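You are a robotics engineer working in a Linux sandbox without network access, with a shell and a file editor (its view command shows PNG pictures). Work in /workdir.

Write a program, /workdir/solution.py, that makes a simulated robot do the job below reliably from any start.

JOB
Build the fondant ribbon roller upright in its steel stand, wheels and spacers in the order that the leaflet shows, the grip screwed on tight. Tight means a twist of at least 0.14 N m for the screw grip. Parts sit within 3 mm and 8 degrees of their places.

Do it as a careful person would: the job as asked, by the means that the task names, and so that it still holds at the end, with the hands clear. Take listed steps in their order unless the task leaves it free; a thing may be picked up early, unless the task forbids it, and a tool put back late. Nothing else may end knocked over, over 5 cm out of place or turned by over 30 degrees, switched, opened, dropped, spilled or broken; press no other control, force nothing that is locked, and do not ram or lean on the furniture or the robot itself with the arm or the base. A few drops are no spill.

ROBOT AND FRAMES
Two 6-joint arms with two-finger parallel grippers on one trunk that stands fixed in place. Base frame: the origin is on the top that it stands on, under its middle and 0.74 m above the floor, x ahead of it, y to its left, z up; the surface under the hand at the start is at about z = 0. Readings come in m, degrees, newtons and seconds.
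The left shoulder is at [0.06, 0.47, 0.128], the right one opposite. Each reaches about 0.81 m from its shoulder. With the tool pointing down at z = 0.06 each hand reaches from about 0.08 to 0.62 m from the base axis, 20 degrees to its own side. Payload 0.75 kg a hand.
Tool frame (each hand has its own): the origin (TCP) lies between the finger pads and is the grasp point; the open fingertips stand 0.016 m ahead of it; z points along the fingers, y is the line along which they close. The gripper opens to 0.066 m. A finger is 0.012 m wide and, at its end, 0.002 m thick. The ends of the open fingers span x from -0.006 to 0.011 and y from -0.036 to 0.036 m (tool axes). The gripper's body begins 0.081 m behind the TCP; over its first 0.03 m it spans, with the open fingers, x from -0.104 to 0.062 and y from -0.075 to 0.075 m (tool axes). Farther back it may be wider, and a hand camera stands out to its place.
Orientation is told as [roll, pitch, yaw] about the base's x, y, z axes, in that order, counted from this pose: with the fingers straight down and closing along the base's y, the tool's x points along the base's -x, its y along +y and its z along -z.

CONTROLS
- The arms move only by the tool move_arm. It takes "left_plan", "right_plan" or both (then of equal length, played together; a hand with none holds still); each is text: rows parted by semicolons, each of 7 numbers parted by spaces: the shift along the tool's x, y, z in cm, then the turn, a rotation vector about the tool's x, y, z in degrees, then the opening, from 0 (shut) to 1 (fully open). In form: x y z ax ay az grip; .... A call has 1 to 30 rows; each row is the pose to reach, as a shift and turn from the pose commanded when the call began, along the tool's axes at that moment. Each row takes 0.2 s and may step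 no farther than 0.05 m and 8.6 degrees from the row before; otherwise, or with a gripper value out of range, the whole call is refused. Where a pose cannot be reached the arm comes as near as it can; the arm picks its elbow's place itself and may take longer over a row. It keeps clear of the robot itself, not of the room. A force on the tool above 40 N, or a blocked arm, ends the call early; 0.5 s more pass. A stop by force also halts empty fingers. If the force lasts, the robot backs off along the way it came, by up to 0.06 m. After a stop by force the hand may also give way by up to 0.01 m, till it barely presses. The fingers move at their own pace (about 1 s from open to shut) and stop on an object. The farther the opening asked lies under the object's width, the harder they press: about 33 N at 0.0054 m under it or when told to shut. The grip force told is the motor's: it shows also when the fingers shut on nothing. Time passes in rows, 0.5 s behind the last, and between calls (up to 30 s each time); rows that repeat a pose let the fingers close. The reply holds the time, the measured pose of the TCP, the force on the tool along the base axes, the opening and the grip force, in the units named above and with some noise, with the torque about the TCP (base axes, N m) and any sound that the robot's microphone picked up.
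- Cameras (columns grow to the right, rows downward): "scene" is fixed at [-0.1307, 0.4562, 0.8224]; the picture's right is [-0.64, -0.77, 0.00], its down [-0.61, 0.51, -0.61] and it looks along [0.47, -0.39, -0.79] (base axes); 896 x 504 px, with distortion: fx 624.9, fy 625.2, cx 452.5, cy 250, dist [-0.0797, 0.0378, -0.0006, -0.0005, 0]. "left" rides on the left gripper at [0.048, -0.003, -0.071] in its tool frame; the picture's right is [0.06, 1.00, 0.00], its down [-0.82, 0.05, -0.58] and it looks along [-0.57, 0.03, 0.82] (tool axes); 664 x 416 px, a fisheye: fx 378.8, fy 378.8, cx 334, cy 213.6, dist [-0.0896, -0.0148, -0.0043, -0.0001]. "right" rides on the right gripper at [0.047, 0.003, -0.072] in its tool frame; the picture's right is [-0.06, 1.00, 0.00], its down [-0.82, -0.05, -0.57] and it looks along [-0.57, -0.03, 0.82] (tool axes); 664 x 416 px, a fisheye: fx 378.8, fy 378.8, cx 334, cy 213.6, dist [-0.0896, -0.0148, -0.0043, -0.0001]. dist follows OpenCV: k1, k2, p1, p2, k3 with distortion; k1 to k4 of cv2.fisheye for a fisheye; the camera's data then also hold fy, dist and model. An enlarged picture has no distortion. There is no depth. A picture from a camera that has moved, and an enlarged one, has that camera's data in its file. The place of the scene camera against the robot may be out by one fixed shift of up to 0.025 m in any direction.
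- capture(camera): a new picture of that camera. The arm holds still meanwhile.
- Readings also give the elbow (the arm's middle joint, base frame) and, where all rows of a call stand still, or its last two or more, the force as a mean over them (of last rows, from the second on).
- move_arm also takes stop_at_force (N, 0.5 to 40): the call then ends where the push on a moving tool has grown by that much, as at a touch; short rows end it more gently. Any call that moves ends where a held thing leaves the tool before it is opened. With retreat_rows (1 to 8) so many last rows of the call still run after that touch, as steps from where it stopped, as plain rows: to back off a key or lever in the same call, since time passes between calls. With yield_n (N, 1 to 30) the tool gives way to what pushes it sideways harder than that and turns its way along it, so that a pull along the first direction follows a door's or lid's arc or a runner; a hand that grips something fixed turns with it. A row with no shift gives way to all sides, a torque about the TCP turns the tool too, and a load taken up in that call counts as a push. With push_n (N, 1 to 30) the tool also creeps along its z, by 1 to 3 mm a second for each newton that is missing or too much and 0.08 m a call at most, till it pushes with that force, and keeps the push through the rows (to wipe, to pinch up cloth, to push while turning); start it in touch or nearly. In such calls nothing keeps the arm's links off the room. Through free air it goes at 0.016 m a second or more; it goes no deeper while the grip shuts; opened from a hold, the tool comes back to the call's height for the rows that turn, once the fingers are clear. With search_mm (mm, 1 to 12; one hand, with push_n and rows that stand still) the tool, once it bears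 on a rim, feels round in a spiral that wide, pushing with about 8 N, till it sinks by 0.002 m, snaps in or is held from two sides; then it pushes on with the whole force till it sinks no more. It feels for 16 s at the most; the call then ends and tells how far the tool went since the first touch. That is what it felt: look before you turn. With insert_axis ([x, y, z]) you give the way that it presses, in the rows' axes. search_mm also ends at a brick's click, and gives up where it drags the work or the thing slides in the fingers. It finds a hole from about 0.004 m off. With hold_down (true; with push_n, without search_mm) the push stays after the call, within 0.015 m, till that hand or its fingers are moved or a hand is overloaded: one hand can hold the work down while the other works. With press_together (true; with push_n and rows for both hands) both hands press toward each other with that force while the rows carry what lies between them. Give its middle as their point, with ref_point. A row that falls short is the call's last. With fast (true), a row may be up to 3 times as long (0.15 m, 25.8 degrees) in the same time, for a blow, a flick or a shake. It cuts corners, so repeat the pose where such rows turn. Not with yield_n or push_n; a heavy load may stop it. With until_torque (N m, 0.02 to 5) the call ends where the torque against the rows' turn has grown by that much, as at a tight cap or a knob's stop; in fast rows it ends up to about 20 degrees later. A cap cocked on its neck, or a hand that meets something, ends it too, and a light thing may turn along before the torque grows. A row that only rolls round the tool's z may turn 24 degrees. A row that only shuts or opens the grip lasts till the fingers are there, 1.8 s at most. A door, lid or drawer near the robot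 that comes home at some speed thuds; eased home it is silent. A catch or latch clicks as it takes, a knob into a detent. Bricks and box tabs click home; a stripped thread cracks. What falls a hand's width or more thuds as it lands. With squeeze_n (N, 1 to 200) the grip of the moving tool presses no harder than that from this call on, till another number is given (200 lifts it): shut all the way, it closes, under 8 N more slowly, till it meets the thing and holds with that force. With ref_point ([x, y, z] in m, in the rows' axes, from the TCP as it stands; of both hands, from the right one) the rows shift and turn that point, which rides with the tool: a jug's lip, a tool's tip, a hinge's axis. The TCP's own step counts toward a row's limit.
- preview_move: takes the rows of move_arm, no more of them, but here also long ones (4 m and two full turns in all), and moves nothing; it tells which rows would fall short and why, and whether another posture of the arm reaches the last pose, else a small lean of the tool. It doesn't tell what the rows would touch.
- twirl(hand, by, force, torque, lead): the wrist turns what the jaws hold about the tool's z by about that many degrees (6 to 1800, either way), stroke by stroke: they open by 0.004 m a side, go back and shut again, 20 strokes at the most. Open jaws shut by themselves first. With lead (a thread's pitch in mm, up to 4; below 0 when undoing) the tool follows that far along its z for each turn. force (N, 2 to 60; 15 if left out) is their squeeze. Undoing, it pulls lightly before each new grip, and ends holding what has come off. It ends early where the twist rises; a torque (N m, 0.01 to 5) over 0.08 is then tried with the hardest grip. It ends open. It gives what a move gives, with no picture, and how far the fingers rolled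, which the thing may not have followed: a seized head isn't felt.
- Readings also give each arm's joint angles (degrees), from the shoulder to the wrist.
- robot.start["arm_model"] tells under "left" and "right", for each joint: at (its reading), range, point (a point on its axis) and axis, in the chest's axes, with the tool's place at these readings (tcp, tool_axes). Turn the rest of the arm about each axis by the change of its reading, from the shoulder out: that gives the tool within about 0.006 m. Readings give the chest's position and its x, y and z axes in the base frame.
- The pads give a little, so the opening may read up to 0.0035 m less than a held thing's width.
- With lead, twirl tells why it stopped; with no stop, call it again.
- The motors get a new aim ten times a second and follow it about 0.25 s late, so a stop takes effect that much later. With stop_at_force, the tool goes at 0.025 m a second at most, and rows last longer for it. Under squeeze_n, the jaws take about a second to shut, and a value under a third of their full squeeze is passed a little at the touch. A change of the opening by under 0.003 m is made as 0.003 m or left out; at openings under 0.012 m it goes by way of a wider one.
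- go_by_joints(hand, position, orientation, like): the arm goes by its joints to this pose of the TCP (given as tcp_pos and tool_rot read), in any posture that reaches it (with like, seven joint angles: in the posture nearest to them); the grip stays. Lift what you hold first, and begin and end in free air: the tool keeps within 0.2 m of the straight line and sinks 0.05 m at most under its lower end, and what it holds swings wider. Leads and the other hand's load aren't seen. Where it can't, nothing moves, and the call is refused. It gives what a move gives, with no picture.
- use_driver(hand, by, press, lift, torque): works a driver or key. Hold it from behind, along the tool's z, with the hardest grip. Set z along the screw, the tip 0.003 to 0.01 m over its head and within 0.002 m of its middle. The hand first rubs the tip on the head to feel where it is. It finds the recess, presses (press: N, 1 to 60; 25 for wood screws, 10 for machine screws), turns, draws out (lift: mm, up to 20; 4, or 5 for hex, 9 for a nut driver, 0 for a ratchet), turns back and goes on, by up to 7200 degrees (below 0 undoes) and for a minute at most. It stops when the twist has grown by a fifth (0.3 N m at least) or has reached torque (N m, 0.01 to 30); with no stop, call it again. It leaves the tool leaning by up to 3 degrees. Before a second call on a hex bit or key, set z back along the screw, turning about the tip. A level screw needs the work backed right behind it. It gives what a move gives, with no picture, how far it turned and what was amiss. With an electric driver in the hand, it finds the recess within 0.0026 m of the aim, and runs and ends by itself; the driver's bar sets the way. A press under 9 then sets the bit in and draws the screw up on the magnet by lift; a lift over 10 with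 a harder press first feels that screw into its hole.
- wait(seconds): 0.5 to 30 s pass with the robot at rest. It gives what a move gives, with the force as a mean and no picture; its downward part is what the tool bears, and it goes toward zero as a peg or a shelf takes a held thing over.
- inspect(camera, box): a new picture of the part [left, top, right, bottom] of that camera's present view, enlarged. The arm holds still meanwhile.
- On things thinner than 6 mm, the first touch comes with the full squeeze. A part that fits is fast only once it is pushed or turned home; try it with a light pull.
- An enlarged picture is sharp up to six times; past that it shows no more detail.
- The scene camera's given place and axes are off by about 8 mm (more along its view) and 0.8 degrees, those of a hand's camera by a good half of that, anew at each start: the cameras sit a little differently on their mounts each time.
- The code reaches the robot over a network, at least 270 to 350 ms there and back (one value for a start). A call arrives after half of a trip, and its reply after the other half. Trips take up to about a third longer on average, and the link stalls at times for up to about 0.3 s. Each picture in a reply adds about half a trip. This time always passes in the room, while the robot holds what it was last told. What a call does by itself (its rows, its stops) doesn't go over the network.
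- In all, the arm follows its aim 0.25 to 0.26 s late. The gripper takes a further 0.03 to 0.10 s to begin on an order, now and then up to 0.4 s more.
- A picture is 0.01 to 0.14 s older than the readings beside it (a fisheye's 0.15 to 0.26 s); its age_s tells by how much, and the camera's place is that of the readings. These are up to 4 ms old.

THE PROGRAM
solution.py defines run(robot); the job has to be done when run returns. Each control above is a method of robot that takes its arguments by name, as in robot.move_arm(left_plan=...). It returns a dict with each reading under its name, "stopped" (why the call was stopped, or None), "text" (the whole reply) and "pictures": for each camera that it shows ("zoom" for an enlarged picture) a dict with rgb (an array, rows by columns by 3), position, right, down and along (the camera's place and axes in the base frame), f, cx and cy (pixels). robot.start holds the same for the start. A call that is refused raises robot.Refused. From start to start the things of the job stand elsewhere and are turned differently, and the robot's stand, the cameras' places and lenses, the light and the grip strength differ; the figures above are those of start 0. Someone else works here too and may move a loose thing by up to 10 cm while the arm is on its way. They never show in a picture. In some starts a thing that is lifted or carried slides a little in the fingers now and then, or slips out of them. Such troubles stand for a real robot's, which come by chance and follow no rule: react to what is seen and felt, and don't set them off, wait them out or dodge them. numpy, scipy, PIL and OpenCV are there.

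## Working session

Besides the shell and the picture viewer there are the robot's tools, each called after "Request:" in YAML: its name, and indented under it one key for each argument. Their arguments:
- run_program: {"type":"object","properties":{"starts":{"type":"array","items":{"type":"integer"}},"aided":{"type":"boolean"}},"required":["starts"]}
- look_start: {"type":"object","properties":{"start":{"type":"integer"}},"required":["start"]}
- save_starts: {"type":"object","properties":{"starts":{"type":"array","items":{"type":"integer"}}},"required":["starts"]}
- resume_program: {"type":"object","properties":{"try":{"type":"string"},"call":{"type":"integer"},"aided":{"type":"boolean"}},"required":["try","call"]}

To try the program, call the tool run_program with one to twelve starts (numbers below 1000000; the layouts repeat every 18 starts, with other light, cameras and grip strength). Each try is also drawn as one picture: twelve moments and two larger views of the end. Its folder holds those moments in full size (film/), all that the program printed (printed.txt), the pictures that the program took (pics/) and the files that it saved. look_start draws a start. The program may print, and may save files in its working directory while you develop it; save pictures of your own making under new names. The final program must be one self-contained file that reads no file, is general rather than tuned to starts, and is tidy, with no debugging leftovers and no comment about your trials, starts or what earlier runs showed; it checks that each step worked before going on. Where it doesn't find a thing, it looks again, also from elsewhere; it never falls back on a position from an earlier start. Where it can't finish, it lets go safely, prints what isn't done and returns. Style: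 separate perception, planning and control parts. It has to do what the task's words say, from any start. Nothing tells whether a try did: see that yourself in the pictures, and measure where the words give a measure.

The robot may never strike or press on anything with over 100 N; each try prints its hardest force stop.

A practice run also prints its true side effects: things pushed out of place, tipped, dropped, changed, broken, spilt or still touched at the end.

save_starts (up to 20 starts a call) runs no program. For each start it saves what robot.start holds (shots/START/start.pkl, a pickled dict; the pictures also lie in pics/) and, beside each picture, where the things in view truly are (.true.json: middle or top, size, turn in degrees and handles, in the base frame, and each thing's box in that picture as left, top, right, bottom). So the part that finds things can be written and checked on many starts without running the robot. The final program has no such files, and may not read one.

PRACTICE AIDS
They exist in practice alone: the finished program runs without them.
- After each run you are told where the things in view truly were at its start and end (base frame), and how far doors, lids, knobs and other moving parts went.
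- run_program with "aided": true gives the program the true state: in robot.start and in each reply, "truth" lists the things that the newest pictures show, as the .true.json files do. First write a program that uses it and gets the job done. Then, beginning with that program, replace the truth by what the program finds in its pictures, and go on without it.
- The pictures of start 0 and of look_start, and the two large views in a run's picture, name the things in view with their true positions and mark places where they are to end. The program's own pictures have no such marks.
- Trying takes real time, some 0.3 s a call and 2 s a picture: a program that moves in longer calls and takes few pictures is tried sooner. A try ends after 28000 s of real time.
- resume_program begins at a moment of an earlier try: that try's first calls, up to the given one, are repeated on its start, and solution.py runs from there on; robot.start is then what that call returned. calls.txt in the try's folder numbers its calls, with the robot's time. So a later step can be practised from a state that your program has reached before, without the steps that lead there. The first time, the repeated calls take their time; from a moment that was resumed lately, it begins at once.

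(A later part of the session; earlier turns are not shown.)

Request:
run_program:
  starts: [1009,1012,1015,1018,1019,1022,1023,1025,1032,1034]

```text
start 1009: the program ran to its end; ended at 1023 s after 437 calls; force stops 0; side effects: none; picture: runs/016_start1009/film.png
truly, at the start (base frame, m): roller spindle middle [0.118, 0.201, 0.077], turned -136.0 degrees; washer middle [0.409, -0.045, 0.022], turned -88.0 degrees; edge wheel middle [0.274, 0.188, 0.023], turned -84.0 degrees; narrow spacer middle [0.28, -0.112, 0.023], turned -88.0 degrees; stitch wheel middle [0.176, 0.263, 0.023], turned -84.0 degrees; medium spacer middle [0.343, -0.048, 0.025], turned -88.0 degrees; stitch wheel middle [0.355, 0.281, 0.023], turned -84.0 degrees; narrow spacer middle [0.346, -0.11, 0.023], turned -88.0 degrees; edge wheel middle [0.184, 0.18, 0.023], turned -84.0 degrees; wide spacer middle [0.411, -0.107, 0.03], turned -88.0 degrees; wavy wheel middle [0.266, 0.272, 0.023], turned -84.0 degrees; washer middle [0.277, -0.05, 0.022], turned -88.0 degrees; screw grip middle [0.494, 0.074, 0.015], turned 29.0 degrees; centre rod middle [0.296, -0.209, 0.099], turned 90.0 degrees; short dowel straw middle [0.25, -0.209, 0.049], turned 90.0 degrees; long dowel straw middle [0.296, -0.255, 0.067], turned 90.0 degrees
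truly, at the end (base frame, m): roller spindle middle [0.348, 0.07, 0.085], turned -92.0 degrees; washer middle [0.348, 0.07, 0.144], turned -120.0 degrees; edge wheel middle [0.348, 0.07, 0.077], turned -57.0 degrees; narrow spacer middle [0.348, 0.07, 0.082], turned -78.0 degrees; stitch wheel middle [0.348, 0.07, 0.103], turned -89.0 degrees; medium spacer middle [0.348, 0.07, 0.096], turned -89.0 degrees; stitch wheel middle [0.348, 0.07, 0.088], turned -119.0 degrees; edge wheel middle [0.348, 0.07, 0.114], turned -147.0 degrees; wavy wheel middle [0.348, 0.07, 0.139], turned -104.0 degrees; washer middle [0.348, 0.07, 0.072], turned -14.0 degrees; screw grip middle [0.348, 0.07, 0.172], turned 169.0 degrees; pinstriped tier middle [0.358, -0.54, 0.054], turned -90.0 degrees; long dowel straw middle [0.25, -0.347, 0.067], turned 90.0 degrees; long dowel straw middle [0.296, -0.347, 0.067], turned 90.0 degrees; screw ring middle [0.303, 0.437, 0.013], turned 90.0 degrees; screw ring middle [0.233, 0.437, 0.013], turned 90.0 degrees
The screw grip took a twist of 0.26 N m.
The roller is built.

start 1012: the program ran to its end; ended at 943 s after 411 calls; force stops 0; side effects: none; picture: runs/016_start1012/film.png
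truly, at the start (base frame, m): roller spindle middle [0.411, 0.125, 0.077], turned -84.0 degrees; washer middle [0.298, 0.011, 0.022], turned -84.0 degrees; edge wheel middle [0.362, 0.233, 0.023], turned -95.0 degrees; narrow spacer middle [0.173, -0.064, 0.023], turned -84.0 degrees; stitch wheel middle [0.279, 0.324, 0.023], turned -95.0 degrees; medium spacer middle [0.232, 0.004, 0.025], turned -84.0 degrees; stitch wheel middle [0.458, 0.309, 0.023], turned -95.0 degrees; narrow spacer middle [0.238, -0.057, 0.023], turned -84.0 degrees; edge wheel middle [0.272, 0.24, 0.023], turned -95.0 degrees; wide spacer middle [0.304, -0.05, 0.03], turned -84.0 degrees; wavy wheel middle [0.369, 0.317, 0.023], turned -95.0 degrees; washer middle [0.166, -0.002, 0.022], turned -84.0 degrees; screw grip middle [0.502, 0.057, 0.015], turned 111.0 degrees; centre rod middle [0.296, -0.159, 0.099], turned 90.0 degrees; spacer peg board middle [0.271, -0.023, 0.015], turned -84.0 degrees; short dowel straw middle [0.25, -0.159, 0.049], turned 90.0 degrees
truly, at the end (base frame, m): roller spindle middle [0.348, 0.12, 0.085], turned -92.0 degrees; washer middle [0.348, 0.12, 0.072], turned -37.0 degrees; edge wheel middle [0.348, 0.121, 0.077], turned -101.0 degrees; stitch wheel middle [0.348, 0.12, 0.088], turned -111.0 degrees; stitch wheel middle [0.348, 0.12, 0.103], turned -82.0 degrees; narrow spacer middle [0.348, 0.12, 0.082], turned -131.0 degrees; edge wheel middle [0.348, 0.12, 0.114], turned -143.0 degrees; wavy wheel middle [0.348, 0.12, 0.139], turned -111.0 degrees; washer middle [0.348, 0.12, 0.144], turned -39.0 degrees; screw grip middle [0.348, 0.12, 0.172], turned -1.0 degrees; pinstriped tier middle [0.358, -0.49, 0.054], turned -90.0 degrees; nozzle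 cover middle [0.233, 0.417, 0.021], turned 90.0 degrees; screw ring middle [0.303, 0.487, 0.013], turned 90.0 degrees; nozzle cover middle [0.303, 0.417, 0.021], turned 90.0 degrees; screw ring middle [0.373, 0.487, 0.013], turned 90.0 degrees; long dowel straw middle [0.25, -0.297, 0.067], turned 90.0 degrees
The screw grip took a twist of 0.24 N m.
The roller is built.

start 1015: the program ran to its end; ended at 1333 s after 562 calls; force stops 0; side effects: none; picture: runs/016_start1015/film.png
truly, at the start (base frame, m): roller spindle middle [0.24, 0.082, 0.077], turned -28.0 degrees; washer middle [0.395, 0.005, 0.022], turned -87.0 degrees; edge wheel middle [0.335, 0.25, 0.023], turned -91.0 degrees; narrow spacer middle [0.267, -0.064, 0.023], turned -87.0 degrees; stitch wheel middle [0.247, 0.336, 0.023], turned -91.0 degrees; medium spacer middle [0.329, 0.002, 0.025], turned -87.0 degrees; stitch wheel middle [0.427, 0.332, 0.023], turned -91.0 degrees; narrow spacer middle [0.333, -0.06, 0.023], turned -87.0 degrees; edge wheel middle [0.245, 0.253, 0.023], turned -91.0 degrees; wide spacer middle [0.399, -0.056, 0.03], turned -87.0 degrees; wavy wheel middle [0.337, 0.334, 0.023], turned -91.0 degrees; washer middle [0.263, -0.002, 0.022], turned -87.0 degrees; screw grip middle [0.45, 0.153, 0.015], turned 66.0 degrees; centre rod middle [0.296, -0.159, 0.099], turned 90.0 degrees; spacer peg board middle [0.367, -0.027, 0.015], turned -87.0 degrees; long dowel straw middle [0.296, -0.205, 0.067], turned 90.0 degrees
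truly, at the end (base frame, m): roller spindle middle [0.348, 0.12, 0.085], turned -3.0 degrees; washer middle [0.348, 0.12, 0.144], turned -44.0 degrees; edge wheel middle [0.348, 0.12, 0.077], turned -149.0 degrees; narrow spacer middle [0.348, 0.12, 0.109], turned 108.0 degrees; stitch wheel middle [0.348, 0.12, 0.088], turned -113.0 degrees; medium spacer middle [0.348, 0.12, 0.096], turned -60.0 degrees; stitch wheel middle [0.348, 0.12, 0.103], turned -126.0 degrees; narrow spacer middle [0.348, 0.12, 0.082], turned -77.0 degrees; edge wheel middle [0.348, 0.12, 0.114], turned -96.0 degrees; wavy wheel middle [0.348, 0.12, 0.139], turned -139.0 degrees; washer middle [0.348, 0.12, 0.072], turned -136.0 degrees; screw grip middle [0.348, 0.12, 0.172], turned -146.0 degrees; pinstriped tier middle [0.358, -0.49, 0.054], turned -90.0 degrees; screw ring middle [0.233, 0.487, 0.013], turned 90.0 degrees; nozzle cover middle [0.233, 0.417, 0.021], turned 90.0 degrees; screw ring middle [0.303, 0.487, 0.013], turned 90.0 degrees
Step 13: the left arm stopped: stopped in row 7 (left hand): the held thing left the tool; the commanded pose is now the measured one.
Step 13: no hand has room to move the screw grip.
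The screw grip took a twist of 0.21 N m.
The roller is built.

start 1018: the program ran to its end; ended at 1023 s after 436 calls; force stops 0; side effects: none; picture: runs/016_start1018/film.png
truly, at the start (base frame, m): roller spindle middle [0.349, 0.086, 0.077], turned 38.0 degrees; washer middle [0.237, 0.007, 0.022], turned -85.0 degrees; edge wheel middle [0.307, 0.251, 0.023], turned -86.0 degrees; narrow spacer middle [0.111, -0.066, 0.023], turned -85.0 degrees; stitch wheel middle [0.211, 0.329, 0.023], turned -86.0 degrees; medium spacer middle [0.171, 0.001, 0.025], turned -85.0 degrees; stitch wheel middle [0.391, 0.341, 0.023], turned -86.0 degrees; narrow spacer middle [0.176, -0.06, 0.023], turned -85.0 degrees; edge wheel middle [0.217, 0.246, 0.023], turned -86.0 degrees; wide spacer middle [0.242, -0.054, 0.03], turned -85.0 degrees; wavy wheel middle [0.301, 0.335, 0.023], turned -86.0 degrees; washer middle [0.105, -0.004, 0.022], turned -85.0 degrees; screw grip middle [0.211, 0.159, 0.015], turned 95.0 degrees; pinstriped tier middle [0.308, -0.49, 0.054], turned -90.0 degrees; cake leaflet middle [0.582, -0.32, 0.133], turned -90.0 degrees; long dowel straw middle [0.246, -0.297, 0.067], turned 90.0 degrees
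truly, at the end (base frame, m): roller spindle middle [0.298, 0.12, 0.085], turned 87.0 degrees; edge wheel middle [0.298, 0.12, 0.077], turned -106.0 degrees; stitch wheel middle [0.298, 0.12, 0.088], turned -106.0 degrees; medium spacer middle [0.298, 0.12, 0.096], turned -59.0 degrees; stitch wheel middle [0.298, 0.12, 0.103], turned -120.0 degrees; edge wheel middle [0.298, 0.12, 0.114], turned -62.0 degrees; wide spacer middle [0.298, 0.12, 0.127], turned 166.0 degrees; wavy wheel middle [0.298, 0.12, 0.139], turned -59.0 degrees; washer middle [0.298, 0.12, 0.144], turned -85.0 degrees; screw grip middle [0.298, 0.12, 0.172], turned -60.0 degrees; pinstriped tier middle [0.308, -0.49, 0.054], turned -90.0 degrees; screw ring middle [0.253, 0.487, 0.013], turned 90.0 degrees; nozzle cover middle [0.253, 0.417, 0.021], turned 90.0 degrees; screw ring middle [0.323, 0.487, 0.013], turned 90.0 degrees; nozzle cover middle [0.323, 0.417, 0.021], turned 90.0 degrees; screw ring middle [0.183, 0.487, 0.013], turned 90.0 degrees
The screw grip took a twist of 0.23 N m.
The roller is built.

start 1019: the program ran to its end; ended at 1004 s after 434 calls; force stops 0; side effects: none; picture: runs/016_start1019/film.png
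truly, at the start (base frame, m): roller spindle middle [0.279, -0.092, 0.077], turned -77.0 degrees; washer middle [0.408, -0.22, 0.022], turned -98.0 degrees; edge wheel middle [0.36, -0.005, 0.023], turned -86.0 degrees; narrow spacer middle [0.269, -0.263, 0.023], turned -98.0 degrees; stitch wheel middle [0.264, 0.073, 0.023], turned -86.0 degrees; medium spacer middle [0.343, -0.211, 0.025], turned -98.0 degrees; stitch wheel middle [0.444, 0.086, 0.023], turned -86.0 degrees; narrow spacer middle [0.334, -0.272, 0.023], turned -98.0 degrees; edge wheel middle [0.271, -0.011, 0.023], turned -86.0 degrees; wide spacer middle [0.399, -0.282, 0.03], turned -98.0 degrees; wavy wheel middle [0.354, 0.079, 0.023], turned -86.0 degrees; washer middle [0.278, -0.201, 0.022], turned -98.0 degrees; screw grip middle [0.182, -0.275, 0.015], turned -162.0 degrees; centre rod middle [0.296, -0.409, 0.099], turned 90.0 degrees; long dowel straw middle [0.296, -0.455, 0.067], turned 90.0 degrees; short dowel straw middle [0.25, -0.409, 0.049], turned 90.0 degrees
truly, at the end (base frame, m): roller spindle middle [0.348, -0.13, 0.085], turned -93.0 degrees; washer middle [0.348, -0.13, 0.144], turned 36.0 degrees; edge wheel middle [0.348, -0.13, 0.077], turned -42.0 degrees; narrow spacer middle [0.348, -0.13, 0.109], turned -57.0 degrees; stitch wheel middle [0.349, -0.13, 0.088], turned -119.0 degrees; medium spacer middle [0.348, -0.13, 0.096], turned 3.0 degrees; stitch wheel middle [0.348, -0.13, 0.103], turned -91.0 degrees; narrow spacer middle [0.348, -0.13, 0.082], turned -49.0 degrees; edge wheel middle [0.348, -0.13, 0.114], turned -104.0 degrees; wide spacer middle [0.348, -0.13, 0.127], turned -57.0 degrees; wavy wheel middle [0.348, -0.13, 0.139], turned -103.0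 degrees; washer middle [0.348, -0.13, 0.072], turned 122.0 degrees; screw grip middle [0.348, -0.13, 0.172], turned 142.0 degrees; centre rod middle [0.296, -0.409, 0.099], turned 90.0 degrees; long dowel straw middle [0.296, -0.501, 0.067], turned 90.0 degrees; long dowel straw middle [0.25, -0.547, 0.067], turned 90.0 degrees
The screw grip took a twist of 0.22 N m.
The roller is built.

start 1022: the program ran to its end; ended at 1166 s after 478 calls; force stops 0; side effects: none; picture: runs/016_start1022/film.png
truly, at the start (base frame, m): roller spindle middle [0.295, 0.175, 0.077], turned -150.0 degrees; washer middle [0.389, 0.02, 0.022], turned -81.0 degrees; edge wheel middle [0.284, 0.24, 0.023], turned -92.0 degrees; narrow spacer middle [0.268, -0.061, 0.023], turned -81.0 degrees; stitch wheel middle [0.197, 0.327, 0.023], turned -92.0 degrees; medium spacer middle [0.324, 0.01, 0.025], turned -81.0 degrees; stitch wheel middle [0.377, 0.32, 0.023], turned -92.0 degrees; narrow spacer middle [0.333, -0.051, 0.023], turned -81.0 degrees; edge wheel middle [0.194, 0.243, 0.023], turned -92.0 degrees; wide spacer middle [0.399, -0.041, 0.03], turned -81.0 degrees; wavy wheel middle [0.287, 0.324, 0.023], turned -92.0 degrees; washer middle [0.259, 0.0, 0.022], turned -81.0 degrees; screw grip middle [0.16, 0.013, 0.015], turned -136.0 degrees; centre rod middle [0.296, -0.159, 0.099], turned 90.0 degrees; short dowel straw middle [0.25, -0.159, 0.049], turned 90.0 degrees; long dowel straw middle [0.296, -0.205, 0.067], turned 90.0 degrees
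truly, at the end (base frame, m): roller spindle middle [0.348, 0.12, 0.085], turned -93.0 degrees; washer middle [0.348, 0.12, 0.144], turned -36.0 degrees; edge wheel middle [0.348, 0.121, 0.077], turned -139.0 degrees; narrow spacer middle [0.348, 0.121, 0.082], turned -111.0 degrees; stitch wheel middle [0.348, 0.121, 0.103], turned -96.0 degrees; medium spacer middle [0.348, 0.12, 0.096], turned -59.0 degrees; stitch wheel middle [0.348, 0.12, 0.088], turned -95.0 degrees; edge wheel middle [0.348, 0.12, 0.114], turned -141.0 degrees; wide spacer middle [0.348, 0.121, 0.127], turned -70.0 degrees; wavy wheel middle [0.348, 0.12, 0.139], turned -111.0 degrees; washer middle [0.348, 0.121, 0.072], turned -22.0 degrees; screw grip middle [0.348, 0.12, 0.172], turned -45.0 degrees; pinstriped tier middle [0.358, -0.49, 0.054], turned -90.0 degrees; screw ring middle [0.233, 0.487, 0.013], turned 90.0 degrees; nozzle cover middle [0.233, 0.417, 0.021], turned 90.0 degrees; screw ring middle [0.303, 0.487, 0.013], turned 90.0 degrees
Step 13: the screw grip is not where it was.
The screw grip took a twist of 0.23 N m.
The roller is built.

start 1023: the program ran to its end; ended at 1086 s after 462 calls; force stops 0; side effects: none; picture: runs/016_start1023/film.png
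truly, at the start (base frame, m): roller spindle middle [0.194, -0.004, 0.077], turned 97.0 degrees; washer middle [0.298, -0.097, 0.022], turned -87.0 degrees; edge wheel middle [0.29, 0.135, 0.023], turned -90.0 degrees; narrow spacer middle [0.169, -0.165, 0.023], turned -87.0 degrees; stitch wheel middle [0.199, 0.218, 0.023], turned -90.0 degrees; medium spacer middle [0.232, -0.1, 0.025], turned -87.0 degrees; stitch wheel middle [0.379, 0.219, 0.023], turned -90.0 degrees; narrow spacer middle [0.235, -0.162, 0.023], turned -87.0 degrees; edge wheel middle [0.2, 0.134, 0.023], turned -90.0 degrees; wide spacer middle [0.301, -0.159, 0.03], turned -87.0 degrees; wavy wheel middle [0.289, 0.219, 0.023], turned -90.0 degrees; washer middle [0.166, -0.104, 0.022], turned -87.0 degrees; screw grip middle [0.348, -0.227, 0.015], turned -115.0 degrees; centre rod middle [0.246, -0.259, 0.099], turned 90.0 degrees; long dowel straw middle [0.246, -0.305, 0.067], turned 90.0 degrees; long dowel straw middle [0.246, -0.351, 0.067], turned 90.0 degrees
truly, at the end (base frame, m): roller spindle middle [0.298, 0.02, 0.085], turned 87.0 degrees; edge wheel middle [0.298, 0.02, 0.077], turned -105.0 degrees; stitch wheel middle [0.298, 0.02, 0.103], turned -94.0 degrees; medium spacer middle [0.298, 0.02, 0.096], turned -119.0 degrees; stitch wheel middle [0.298, 0.02, 0.088], turned -105.0 degrees; narrow spacer middle [0.298, 0.02, 0.082], turned 3.0 degrees; edge wheel middle [0.298, 0.02, 0.114], turned -56.0 degrees; wide spacer middle [0.298, 0.02, 0.127], turned -118.0 degrees; wavy wheel middle [0.298, 0.02, 0.139], turned -109.0 degrees; washer middle [0.298, 0.02, 0.144], turned -119.0 degrees; screw grip middle [0.298, 0.02, 0.172], turned 54.0 degrees; long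 dowel straw middle [0.246, -0.397, 0.067], turned 90.0 degrees; long dowel straw middle [0.2, -0.397, 0.067], turned 90.0 degrees; pinstriped tier middle [0.308, -0.59, 0.054], turned -90.0 degrees; long dowel straw middle [0.246, -0.351, 0.067], turned 90.0 degrees; bottle holder middle [0.298, 0.565, 0.015], turned -90.0 degrees
The screw grip took a twist of 0.27 N m.
The roller is built.

start 1025: the program ran to its end; ended at 360 s after 146 calls; force stops 0; side effects: roller narrow1 is still touched; picture: runs/016_start1025/film.png
truly, at the start (base frame, m): roller spindle middle [0.393, 0.032, 0.077], turned 64.0 degrees; washer middle [0.323, -0.055, 0.022], turned -92.0 degrees; edge wheel middle [0.303, 0.192, 0.023], turned -96.0 degrees; narrow spacer middle [0.188, -0.112, 0.023], turned -92.0 degrees; stitch wheel middle [0.222, 0.285, 0.023], turned -96.0 degrees; medium spacer middle [0.257, -0.053, 0.025], turned -92.0 degrees; stitch wheel middle [0.401, 0.266, 0.023], turned -96.0 degrees; narrow spacer middle [0.254, -0.115, 0.023], turned -92.0 degrees; edge wheel middle [0.213, 0.202, 0.023], turned -96.0 degrees; wide spacer middle [0.32, -0.117, 0.03], turned -92.0 degrees; wavy wheel middle [0.312, 0.275, 0.023], turned -96.0 degrees; washer middle [0.191, -0.05, 0.022], turned -92.0 degrees; screw grip middle [0.231, 0.09, 0.015], turned -154.0 degrees; centre rod middle [0.246, -0.209, 0.099], turned 90.0 degrees; spacer peg board middle [0.292, -0.085, 0.015], turned -92.0 degrees; long dowel straw middle [0.246, -0.255, 0.067], turned 90.0 degrees
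truly, at the end (base frame, m): roller spindle middle [0.298, 0.07, 0.085], turned -90.0 degrees; washer middle [0.297, 0.07, 0.072], turned -106.0 degrees; edge wheel middle [0.297, 0.07, 0.077], turned -109.0 degrees; narrow spacer middle [0.187, -0.112, 0.023], turned -92.0 degrees; stitch wheel middle [0.222, 0.285, 0.023], turned -96.0 degrees; medium spacer middle [0.255, -0.053, 0.025], turned -92.0 degrees; stitch wheel middle [0.401, 0.266, 0.023], turned -96.0 degrees; narrow spacer middle [0.3, 0.068, 0.367], turned -96.0 degrees; edge wheel middle [0.213, 0.202, 0.023], turned -96.0 degrees; wide spacer middle [0.319, -0.118, 0.03], turned -93.0 degrees; wavy wheel middle [0.312, 0.275, 0.023], turned -96.0 degrees; washer middle [0.189, -0.051, 0.022], turned -92.0 degrees; screw grip middle [0.231, 0.09, 0.015], turned -154.0 degrees; pinstriped tier middle [0.308, -0.54, 0.054], turned -90.0 degrees; long dowel straw middle [0.246, -0.347, 0.067], turned 90.0 degrees; long dowel straw middle [0.2, -0.347, 0.067], turned 90.0 degrees
Step 4: the narrow spacer cannot be made out between the fingers.
Step 4: the hand has no room to put the part down.
Step 4: the hand has no room to put the part down.
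Step 4: the hand has no room to put the part down.
Step 4: the hand has no room to put the part down.
Step 4: the hand has no room to put the part down.
Step 4: the hand has no room to put the part down.
Giving up: the narrow spacer could not be put in its place.
Withdrawing: the hand has no room to put the part down.
Withdrawing: the hand has no room to put the part down.
Withdrawing: the hand has no room to put the part down.
Not in place: narrow spacer, stitch wheel, medium spacer, stitch wheel, narrow spacer, edge wheel, wide spacer, wavy wheel, washer, screw grip.

start 1032: the program ran to its end; ended at 1016 s after 432 calls; force stops 0; side effects: none; picture: runs/016_start1032/film.png
truly, at the start (base frame, m): roller spindle middle [0.433, 0.098, 0.016], turned -174.0 degrees; washer middle [0.243, -0.008, 0.022], turned -85.0 degrees; edge wheel middle [0.316, 0.247, 0.023], turned -89.0 degrees; narrow spacer middle [0.117, -0.082, 0.023], turned -85.0 degrees; stitch wheel middle [0.224, 0.329, 0.023], turned -89.0 degrees; medium spacer middle [0.177, -0.014, 0.025], turned -85.0 degrees; stitch wheel middle [0.404, 0.333, 0.023], turned -89.0 degrees; narrow spacer middle [0.183, -0.076, 0.023], turned -85.0 degrees; edge wheel middle [0.226, 0.245, 0.023], turned -89.0 degrees; wide spacer middle [0.248, -0.07, 0.03], turned -85.0 degrees; wavy wheel middle [0.314, 0.331, 0.023], turned -89.0 degrees; washer middle [0.111, -0.02, 0.022], turned -85.0 degrees; screw grip middle [0.359, 0.141, 0.015], turned 137.0 degrees; pinstriped tier middle [0.308, -0.49, 0.054], turned -90.0 degrees; wheel peg board middle [0.315, 0.289, 0.018], turned -89.0 degrees; nozzle cover middle [0.323, 0.417, 0.021], turned 90.0 degrees
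truly, at the end (base frame, m): roller spindle middle [0.298, 0.12, 0.085], turned 87.0 degrees; edge wheel middle [0.298, 0.12, 0.077], turned -156.0 degrees; stitch wheel middle [0.298, 0.12, 0.088], turned -107.0 degrees; stitch wheel middle [0.298, 0.12, 0.103], turned -108.0 degrees; edge wheel middle [0.298, 0.12, 0.114], turned -151.0 degrees; wide spacer middle [0.298, 0.12, 0.127], turned 152.0 degrees; wavy wheel middle [0.298, 0.12, 0.139], turned -63.0 degrees; washer middle [0.298, 0.12, 0.144], turned -180.0 degrees; screw grip middle [0.298, 0.12, 0.172], turned -81.0 degrees; pinstriped tier middle [0.308, -0.49, 0.054], turned -90.0 degrees; screw ring middle [0.253, 0.487, 0.013], turned 90.0 degrees; nozzle cover middle [0.253, 0.417, 0.021], turned 90.0 degrees; screw ring middle [0.323, 0.487, 0.013], turned 90.0 degrees; nozzle cover middle [0.323, 0.417, 0.021], turned 90.0 degrees; screw ring middle [0.183, 0.487, 0.013], turned 90.0 degrees; nozzle cover middle [0.183, 0.417, 0.021], turned 90.0 degrees
The screw grip took a twist of 0.22 N m.
The roller is built.

start 1034: the program ran to its end; ended at 1157 s after 487 calls; force stops 0; side effects: none; picture: runs/016_start1034/film.png
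truly, at the start (base frame, m): roller spindle middle [-0.037, 0.19, 0.018], turned -30.0 degrees; washer middle [0.259, -0.08, 0.022], turned -79.0 degrees; edge wheel middle [0.237, 0.127, 0.023], turned -91.0 degrees; narrow spacer middle [0.142, -0.167, 0.023], turned -79.0 degrees; stitch wheel middle [0.148, 0.212, 0.023], turned -91.0 degrees; medium spacer middle [0.194, -0.093, 0.025], turned -79.0 degrees; stitch wheel middle [0.328, 0.211, 0.023], turned -91.0 degrees; narrow spacer middle [0.206, -0.154, 0.023], turned -79.0 degrees; edge wheel middle [0.147, 0.128, 0.023], turned -91.0 degrees; wide spacer middle [0.271, -0.141, 0.03], turned -79.0 degrees; wavy wheel middle [0.238, 0.211, 0.023], turned -91.0 degrees; washer middle [0.129, -0.106, 0.022], turned -79.0 degrees; screw grip middle [0.385, -0.186, 0.015], turned -113.0 degrees; centre rod middle [0.246, -0.259, 0.099], turned 90.0 degrees; long dowel straw middle [0.246, -0.305, 0.067], turned 90.0 degrees; short dowel straw middle [0.2, -0.259, 0.049], turned 90.0 degrees
truly, at the end (base frame, m): roller spindle middle [0.298, 0.02, 0.085], turned -92.0 degrees; edge wheel middle [0.298, 0.02, 0.077], turned -46.0 degrees; stitch wheel middle [0.298, 0.02, 0.103], turned -79.0 degrees; medium spacer middle [0.298, 0.02, 0.096], turned -54.0 degrees; stitch wheel middle [0.298, 0.021, 0.088], turned -99.0 degrees; narrow spacer middle [0.298, 0.021, 0.082], turned -99.0 degrees; edge wheel middle [0.298, 0.02, 0.114], turned -156.0 degrees; wide spacer middle [0.298, 0.02, 0.127], turned -24.0 degrees; wavy wheel middle [0.298, 0.02, 0.139], turned -90.0 degrees; washer middle [0.298, 0.02, 0.144], turned -53.0 degrees; screw grip middle [0.298, 0.02, 0.172], turned -25.0 degrees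; long dowel straw middle [0.246, -0.397, 0.067], turned 90.0 degrees; long dowel straw middle [0.2, -0.397, 0.067], turned 90.0 degrees; pinstriped tier middle [0.308, -0.59, 0.054], turned -90.0 degrees; long dowel straw middle [0.246, -0.351, 0.067], turned 90.0 degrees; short dowel straw middle [0.2, -0.351, 0.049], turned 90.0 degrees
The screw grip took a twist of 0.23 N m.
The roller is built.
```

```bash
cd /workdir; cmp solution.py final_v1.py && echo same; ls runs/016_start1025 runs/016_start1025/pics | tail -22 | tr '\n' ' '; echo; tail -32 runs/016_start1025/calls.txt | tr '\n' ';'; python - <<'EOF'
import glob,cv2,numpy as np
fs=sorted(f for f in glob.glob('/workdir/runs/016_start1025/pics/*.png') if '/000_' not in f)[-6:]
ims=[cv2.putText(cv2.resize(cv2.imread(f),(531,333)),f.split('/')[-1],(5,18),0,.6,(0,0,255),2) for f in fs]
cv2.imwrite('/tmp/o.png',np.vstack([np.hstack(ims[i:i+3]) for i in (0,3)]))
EOF
```

```text
same
114_right.json 114_right.png 120_right.json 120_right.png 123_left.json 123_left.png 132_left.json 132_left.png 134_left.json 134_left.png 142_left.json 142_left.png 147_left.json 147_left.png 149_left.json 149_left.png 158_left.json 158_left.png 161_left.json 161_left.png 165_left.json 165_left.png 
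115 293.5 s move_arm;116 295.1 s move_arm;117 295.5 s capture;118 299.8 s move_arm;119 301.7 s move_arm;120 304.6 s move_arm;121 305.0 s capture;122 311.1 s move_arm;123 311.5 s capture;124 313.4 s move_arm;125 314.7 s move_arm;126 316.4 s move_arm;127 317.7 s move_arm;128 319.6 s move_arm;129 322.0 s move_arm;130 326.9 s move_arm;131 327.3 s capture;132 333.4 s move_arm;133 333.7 s capture;134 337.6 s move_arm;135 339.5 s move_arm;136 341.0 s move_arm;137 341.4 s capture;138 344.5 s move_arm;139 346.5 s move_arm;140 348.4 s move_arm;141 350.3 s move_arm;142 352.2 s move_arm;143 354.2 s move_arm;144 356.1 s move_arm;145 358.0 s move_arm;146 359.9 s move_arm;
```

View /tmp/o.png

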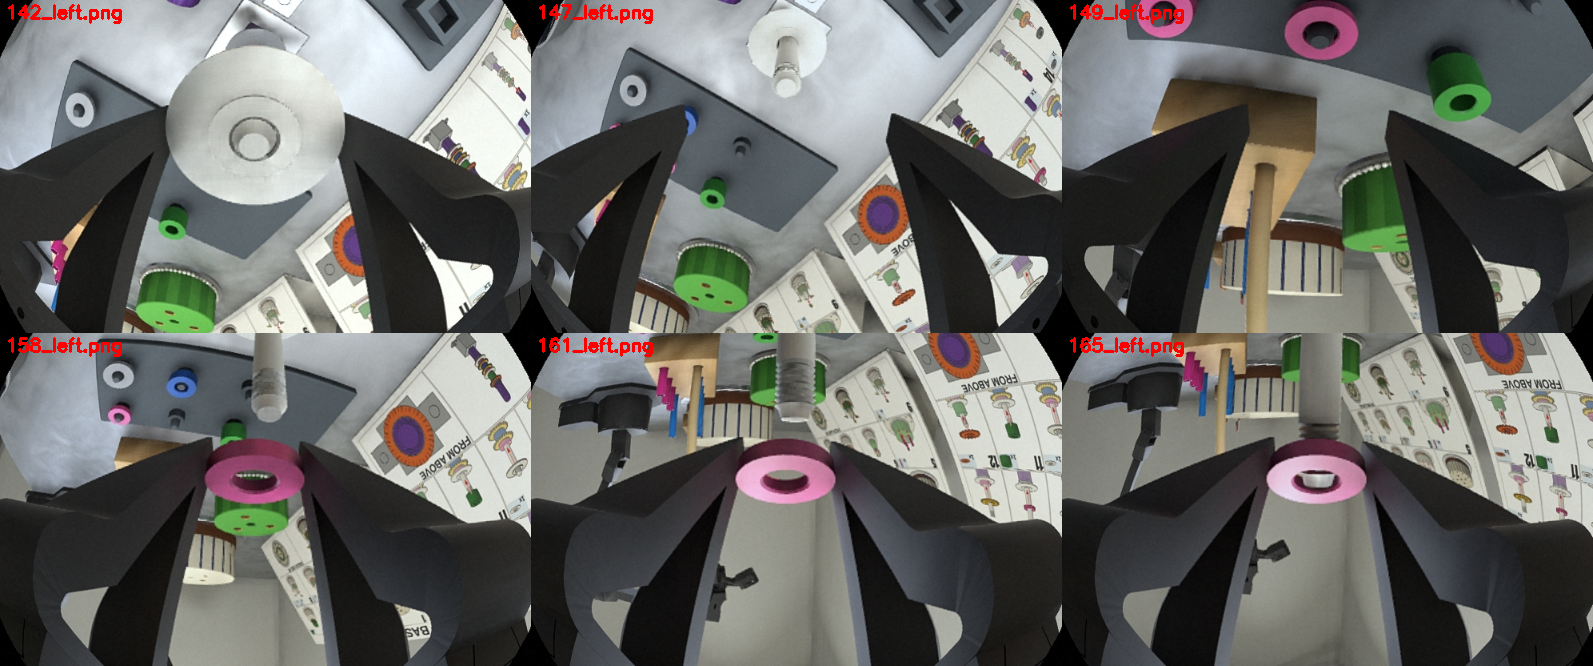

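```bash
cd /workdir; ls; ls src dev; wc -l src/*.py solution.py; cmp solution.py final_v1.py && echo same
```

```text
__pycache__
dev
final_v1.py
pics
runs
shots
solution.py
src
src_015
start0
truths.txt
dev:
a1.py
ba.py
base.py
camlib.py
ck.py
common.py
dbg.py
e1.py
e2.py
e3.py
e4.py
e5.py
ed.py
final.py
fitm.py
fr.py
fr2.py
harness.py
kin.py
lib.py
mk.sh
mont.py
o1.py
pnp.pkl
pnp.py
st.py
sv.py
t1.py
t10.py
t11.py
t12.py
t13.py
t14.py
t15.py
t16.py
t17.py
t18.py
t19.py
t2.py
t20.py
t21.py
t22.py
t23.py
t24.py
t25.py
t26.py
t27.py
t28.py
t3.py
t30.py
t31.py
t32.py
t33.py
t34.py
t35.py
t36.py
t37.py
t38.py
t4.py
t40.py
t41.py
t42.py
t43.py
t44.py
t45.py
t46.py
t47.py
t48.py
t49.py
t5.py
t50.py
t6.py
t7.py
t8.py
t9.py
undef.py
x_screw.py

src:
a_head.py
b_geometry.py
c_shapes.py
d_view.py
e_rings.py
f_calib.py
g_parts.py
h_clutter.py
k_room.py
l_grasps.py
m_paths.py
n_looks.py
p_control.py
s_job.py
z_run.py
    33 src/a_head.py
   132 src/b_geometry.py
   205 src/c_shapes.py
   220 src/d_view.py
    73 src/e_rings.py
   121 src/f_calib.py
   247 src/g_parts.py
    52 src/h_clutter.py
   151 src/k_room.py
   155 src/l_grasps.py
    69 src/m_paths.py
    50 src/n_looks.py
   289 src/p_control.py
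   355 src/s_job.py
    12 src/z_run.py
  2145 solution.py
  4309 total
same
```

```bash
cd /workdir; cat src/p_control.py
```

```text
# ----------------------------------------------------------------------------
# Control: soft joints with friction
# ----------------------------------------------------------------------------


class Friction:
    """How far each joint's command has to lead its reading; learnt from every free move.

    The lead is a sum of: a constant, sag under load, friction, and friction that grows with load.
    """

    TYPICAL = np.array([[0, 0, 0.20, 0], [0, -0.19, 0.60, 0.07], [0, -0.10, 0.45, 0],
                        [0, -0.2, 0.12, 0.7], [0, 0, 0.22, 0], [0, 0, 0.23, 0]]) * DEG
    DOUBT = np.array([[0.02, 0, 0.06, 0], [0.1, 0.04, 0.15, 0.02], [0.1, 0.04, 0.15, 0],
                      [0.02, 0.2, 0.06, 0.2], [0.02, 0.2, 0.06, 0], [0.02, 0, 0.06, 0]]) * DEG
    NOISE = 0.15 * DEG

    def __init__(self, chain):
        self.chain = chain
        self.weights = self.TYPICAL.copy()
        self.doubt = np.array([np.diag(row**2) for row in self.DOUBT])

    def terms(self, joints, heading):
        load = self.chain.load(joints)
        return np.stack([np.ones(6), load, heading, heading * np.abs(load)], 1)

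    def lead(self, joints, heading):
        return np.sum(self.terms(joints, heading) * self.weights, 1)

    def learn(self, joints, heading, lead, moved):
        terms = self.terms(joints, heading)
        surprise = lead - self.lead(joints, heading)
        for k in np.flatnonzero(moved & (np.abs(surprise) < 5 * self.NOISE)):
            spread = self.doubt[k] @ terms[k]
            gain = spread / (terms[k] @ spread + self.NOISE**2)
            self.weights[k] += gain * surprise[k]
            self.doubt[k] -= np.outer(gain, spread)


class Arm:
    """One arm. Poses and joint angles that go in and out are true ones, not readings."""

    LONGEST_ROW = 0.044  # as a stride, it also keeps a row's turn under 8.6 degrees
    IDLE_TWIST = 0.05  # N m, what the last joint's own friction takes

    def __init__(self, robot, side):
        self.robot, self.side, self.reply = robot, side, robot.start
        self.outward = 1 if side == "left" else -1
        self.read_chain = Chain(np.add(robot.start["chest position"], robot.start["arm_model"][side]["point"][1]))
        self.calibration = Calibration(self.read_chain, self.read_pose(), robot.start["pictures"][side])
        self.chain = self.calibration.chain
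        self.first_view = View(robot.start["pictures"][side], self.calibration, self.gap())
        self.friction = Friction(self.read_chain)
        self.opening = 1.0
        self.synchronise()

    def read_pose(self):
        turn = Rotation.from_euler("xyz", self.reply[self.side + "_tool_rot"], degrees=True)
        return frame(self.reply[self.side + "_tcp_pos"], turn.as_matrix() @ FINGERS_DOWN)

    def readings(self):
        return self.read_chain.joints(self.read_pose(), stretch=True)

    def joints(self):
        return self.readings() + self.calibration.offsets

    def pose(self):
        return self.chain.pose(self.joints())

    def gap(self):
        return self.reply[self.side + "_finger_gap"]

    def width(self):
        """How far apart the fingers may be during the next move."""
        return max(self.gap(), self.opening * FULL_GAP)

    def look(self):
        return View(self.robot.capture(camera=self.side)["pictures"][self.side], self.calibration, self.gap())

    def outlook(self, joints):
        """A view without a picture of its own: it tells what the camera would see in this posture."""
        view = copy.copy(self.first_view)
        view.joints, view.fingers = joints - self.calibration.offsets, finger_solids(self.width())
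        view.place()
        return view

    def look_closely(self, points):
        """An enlarged picture of the part of the hand's view that holds these points."""
        pixels = self.outlook(self.joints()).project(points)
        box = np.clip([pixels.min(0) - 15, pixels.max(0) + 15], 0, self.first_view.rgb.shape[1::-1])
        reply = self.robot.inspect(camera=self.side, box=box.astype(int).ravel().tolist())
        return View(reply["pictures"]["zoom"], self.calibration, self.gap())

    def synchronise(self):
        """Makes the robot's commanded pose known again, by commanding the place where the arm is."""
        self.heading = np.zeros(6)
        self.command = self.readings() + self.friction.lead(self.readings(), self.heading)
        pose = self.read_chain.pose(self.command)
        angles = Rotation.from_matrix(pose[:3, :3] @ FINGERS_DOWN).as_euler("xyz", degrees=True)
        self.reply = self.robot.go_by_joints(hand=self.side, position=pose[:3, 3].tolist(), orientation=angles.tolist(),
                                             like=list(self.reply[self.side + "_joint angles"]))

    def send(self, commands, **options):
        """Plays joint commands as rows, adding rows where a step would be too long."""
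        rows = [self.command]
        for command in commands:
            splits = (np.linspace(rows[-1], command, count) for count in itertools.count(2))
            rows += list(next(split for split in splits if strides(self.read_chain, split).max() < self.LONGEST_ROW)[1:])
        for chunk in np.array_split(np.array(rows[1:]), (len(rows) - 2) // 30 + 1):
            steps = inverse(self.read_chain.pose(self.command)) @ self.read_chain.pose(chunk)
            numbers = np.c_[steps[:, :3, 3] * 100, rotation_vector(steps[:, :3, :3]) / DEG, [self.opening] * len(chunk)]
            plan = "; ".join(" ".join(f"{number:.4f}" for number in row) for row in numbers)
            self.reply = self.robot.move_arm(**{self.side + "_plan": plan}, **options)
            self.command = chunk[-1]
            if self.reply["stopped"]:
                stopped = self.reply["stopped"]
                self.synchronise()
                raise Stopped(f"the {self.side} arm stopped: {stopped}")

    def follow(self, path, bias=0.0, **options):
        """Runs along a path of joint angles, each command leading by what friction and sag will take."""
        held, commands, run = self.readings(), [], np.zeros(6)
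        for joints in path - self.calibration.offsets:
            moving = np.abs(joints - held) > 0.08 * DEG
            heading = np.where(moving, np.sign(joints - held), self.heading)
            run = np.where(heading == self.heading, run, 0) + moving * np.abs(joints - held)
            bias = np.where(heading == self.heading, bias, 0)
            self.heading, held = heading, np.where(moving, joints, held)
            commands.append(held + self.friction.lead(held, heading) + bias)
        self.send(commands + commands[-1:], **options)
        if not options:
            self.friction.learn(self.readings(), self.heading, self.command - self.readings(), run > DEG)

    def drift(self, joints):
        """Goes to a posture with no lead for friction: during a long turn of the last joint, the others creep there."""
        self.heading, readings = np.zeros(6), joints - self.calibration.offsets
        self.send([readings + self.friction.lead(readings, self.heading)] * 2)

    def checked(self, path):
        if not self.chain.allowed(path, 12 * DEG).all():
            raise Trouble(f"a move lies out of the {self.side} arm's reach")
        return path

    def glide(self, pose, step=0.012):
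        """Moves the tool straight to a pose; joints that go on as before keep the lead that they have shown to need."""
        bias = self.command - self.readings() - self.friction.lead(self.readings(), self.heading)
        self.follow(self.checked(straight(self.chain, self.pose(), pose, step)), np.clip(bias, -0.15 * DEG, 0.15 * DEG))

    def above(self, pose, height):
        joints = raised(self.chain, pose, height, slack=8 * DEG)
        if joints is None:
            raise Trouble(f"the {self.side} hand cannot get high enough")
        return joints

    def rise(self, height, step=0.012):
        self.glide(self.chain.pose(self.above(self.pose(), height)), step)

    def centre(self, point, target):
        """Brings a point of the tool frame straight over a target, with the wrist alone: its joints stick least."""
        for _ in range(5):
            lever = self.pose()[:3, :3] @ point
            miss = (target - self.pose()[:3, 3] - lever)[:2]
            if length(miss) < 0.7 * MM:
                break
            jacobian = self.chain.jacobian(self.joints())[:, 3:5]
            effect = (jacobian[:3] + np.cross(jacobian[3:].T, lever).T)[:2]
            change = np.r_[0, 0, 0, np.linalg.solve(effect.T @ effect + 0.03**2 * np.eye(2), effect.T @ miss), 0]
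            heading = np.where(np.abs(change) > 0.03 * DEG, np.sign(change), self.heading)
            turned = self.readings() + change + self.friction.lead(self.readings(), 0.85 * heading)
            command = np.where(heading == self.heading, self.command + change, turned)
            self.heading = heading
            self.send([command, command])

    def feel_for_hole(self):
        """Lets the robot feel round for a hole under the held part, and push the part in."""
        with contextlib.suppress(Stopped):
            self.send([self.command] * 2, push_n=6, search_mm=4, insert_axis=(-UP @ self.read_pose()[:3, :3]).tolist())
            self.synchronise()

    def twist(self):
        """How hard the tool turns clockwise, as seen from above; N m."""
        self.reply = self.robot.wait(seconds=0.5)
        return self.reply[self.side + "_torque"][2] - self.IDLE_TWIST

    def screw(self, axis, angle, **options):
        """Screws the tool down about the z axis of a pose; tells whether a rising twist stopped it."""
        try:
            self.follow(self.checked(helix(self.chain, self.pose(), axis, angle)), **options)
        except Stopped as stop:
            if "torque" not in str(stop):
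                raise
            return True
        return False

    def set_fingers(self, gap, squeeze=200):
        self.opening = gap / FULL_GAP
        self.send([self.command] * 2, squeeze_n=squeeze)


class Hold:
    """A part in a hand."""

    def __init__(self, arm, part, step):
        self.arm, self.part, self.grasp, self.rest = arm, part, step.grasp, step.rest
        self.held = inverse(arm.pose()) @ part.pose  # the part's pose in the tool frame
        self.setbacks = 0

    def firm(self):
        return self.arm.opening == 0 and abs(self.arm.gap() - self.grasp.width) < 6 * MM

    def askew(self):
        """Whether the part has turned in the fingers since it was taken."""
        return self.held[:3, 2] @ self.grasp.pose[2, :3] < np.cos(20 * DEG)

    def pose(self):
        return self.arm.pose() @ self.held

    def tool_for(self, pose):
        return pose @ inverse(self.held)

    def load(self):
        return to_world(self.held, np.vstack([solid.surface(10 * MM) for solid in self.part.kind.shape.solids]))

    def check(self, others=()):
        """Makes sure that the part is still between the fingers, and sees how it sits there now; returns the view."""
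        kind = self.part.kind
        if not self.firm():
            raise Trouble(f"the fingers do not hold the {kind.name}")
        view = self.arm.look()
        fit = fit_in_hand(kind, self.held, view, others)
        trace("hand", view, kind, fit, view.tool @ self.held, others)
        if likeness(kind, fit, [view], others) < PLAUSIBLE:
            raise Trouble(f"the {kind.name} cannot be made out between the fingers")
        self.held = inverse(view.tool) @ fit.pose
        return view

    def check_shank(self, points):
        """Sees in an enlarged picture, which shows the given points too, how the held spindle's shank is turned."""
        view = self.arm.look_closely(np.vstack([points, to_world(self.pose(), circle(0.018, FLANGE_TOP, 8)[0])]))
        fit = fit_shank(view.tool @ self.held, view)
        trace("shank", view, SHANK, fit, view.tool @ self.held, [(SPINDLE.shape.__class__().round(30, 58, 62), fit.pose)])
        if fit.support < 0.3:
            raise Trouble("the spindle's shank cannot be made out")
        self.held = inverse(view.tool) @ fit.pose
        return view

    def check_below(self, height, base):
        """Makes sure that the part has got down to this height, upright and on the axis of the part that takes it."""
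        self.check([(base.kind.shape, base.pose)])
        pose = self.pose()
        trace("in", off=(pose[:3, 3] - np.r_[base.pose[:2, 3], height]) / MM, tilt=float(np.arccos(abs(pose[2, 2])) / DEG))
        if pose[2, 3] > height or length((pose - base.pose)[:2, 3]) > 7 * MM or pose[2, 2] < np.cos(15 * DEG):
            raise Trouble(f"the {self.part.kind.name} has caught on the {base.kind.name}")

    def lower(self, height):
        """Takes the part slowly down until it should be at this height; the soft joints give way if it meets something."""
        for tolerance in (MM, 2.5 * MM):
            if self.pose()[2, 3] > height + tolerance:
                self.arm.glide(shifted(self.arm.pose(), UP * (height - self.pose()[2, 3])), 0.004)

    def bring_over(self, pose, check=True):
        """Brings the part to a pose from just above it, where it may be checked once more."""
        self.arm.glide(shifted(self.tool_for(pose), UP * 6 * MM), 0.008)
        if check:
            self.check()
        self.arm.glide(self.tool_for(pose), 0.004)
        self.arm.centre(self.held[:3, 3], pose[:3, 3])
        trace("over", miss=(self.pose()[:3, 3] - pose[:3, 3]) / MM, turn=rotation_vector((self.pose() @ inverse(pose))[:3, :3]) / DEG)

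    def take_anew(self, joints, squeeze):
        """Lets go of the screw grip, turns the hand back to this posture and shuts the fingers on it again."""
        self.arm.set_fingers(opening_for(self.grasp))
        self.arm.drift(joints)
        self.arm.set_fingers(0.0, squeeze)
        self.held = inverse(self.grasp.pose)
        if not self.firm():
            raise Trouble(f"the fingers did not get the {self.part.kind.name}")

    def tighten(self, wanted):
        """Screws on in small steps, not so far that the pads slip off, up to this twist; returns the twist felt."""
        for _ in range(12):
            self.arm.screw(self.pose(), 4 * DEG)
            twist = self.arm.twist()
            trace("tighten", twist=float(twist), spin=self.arm.joints()[5] / DEG)
            if twist >= wanted:
                break
        return twist
```

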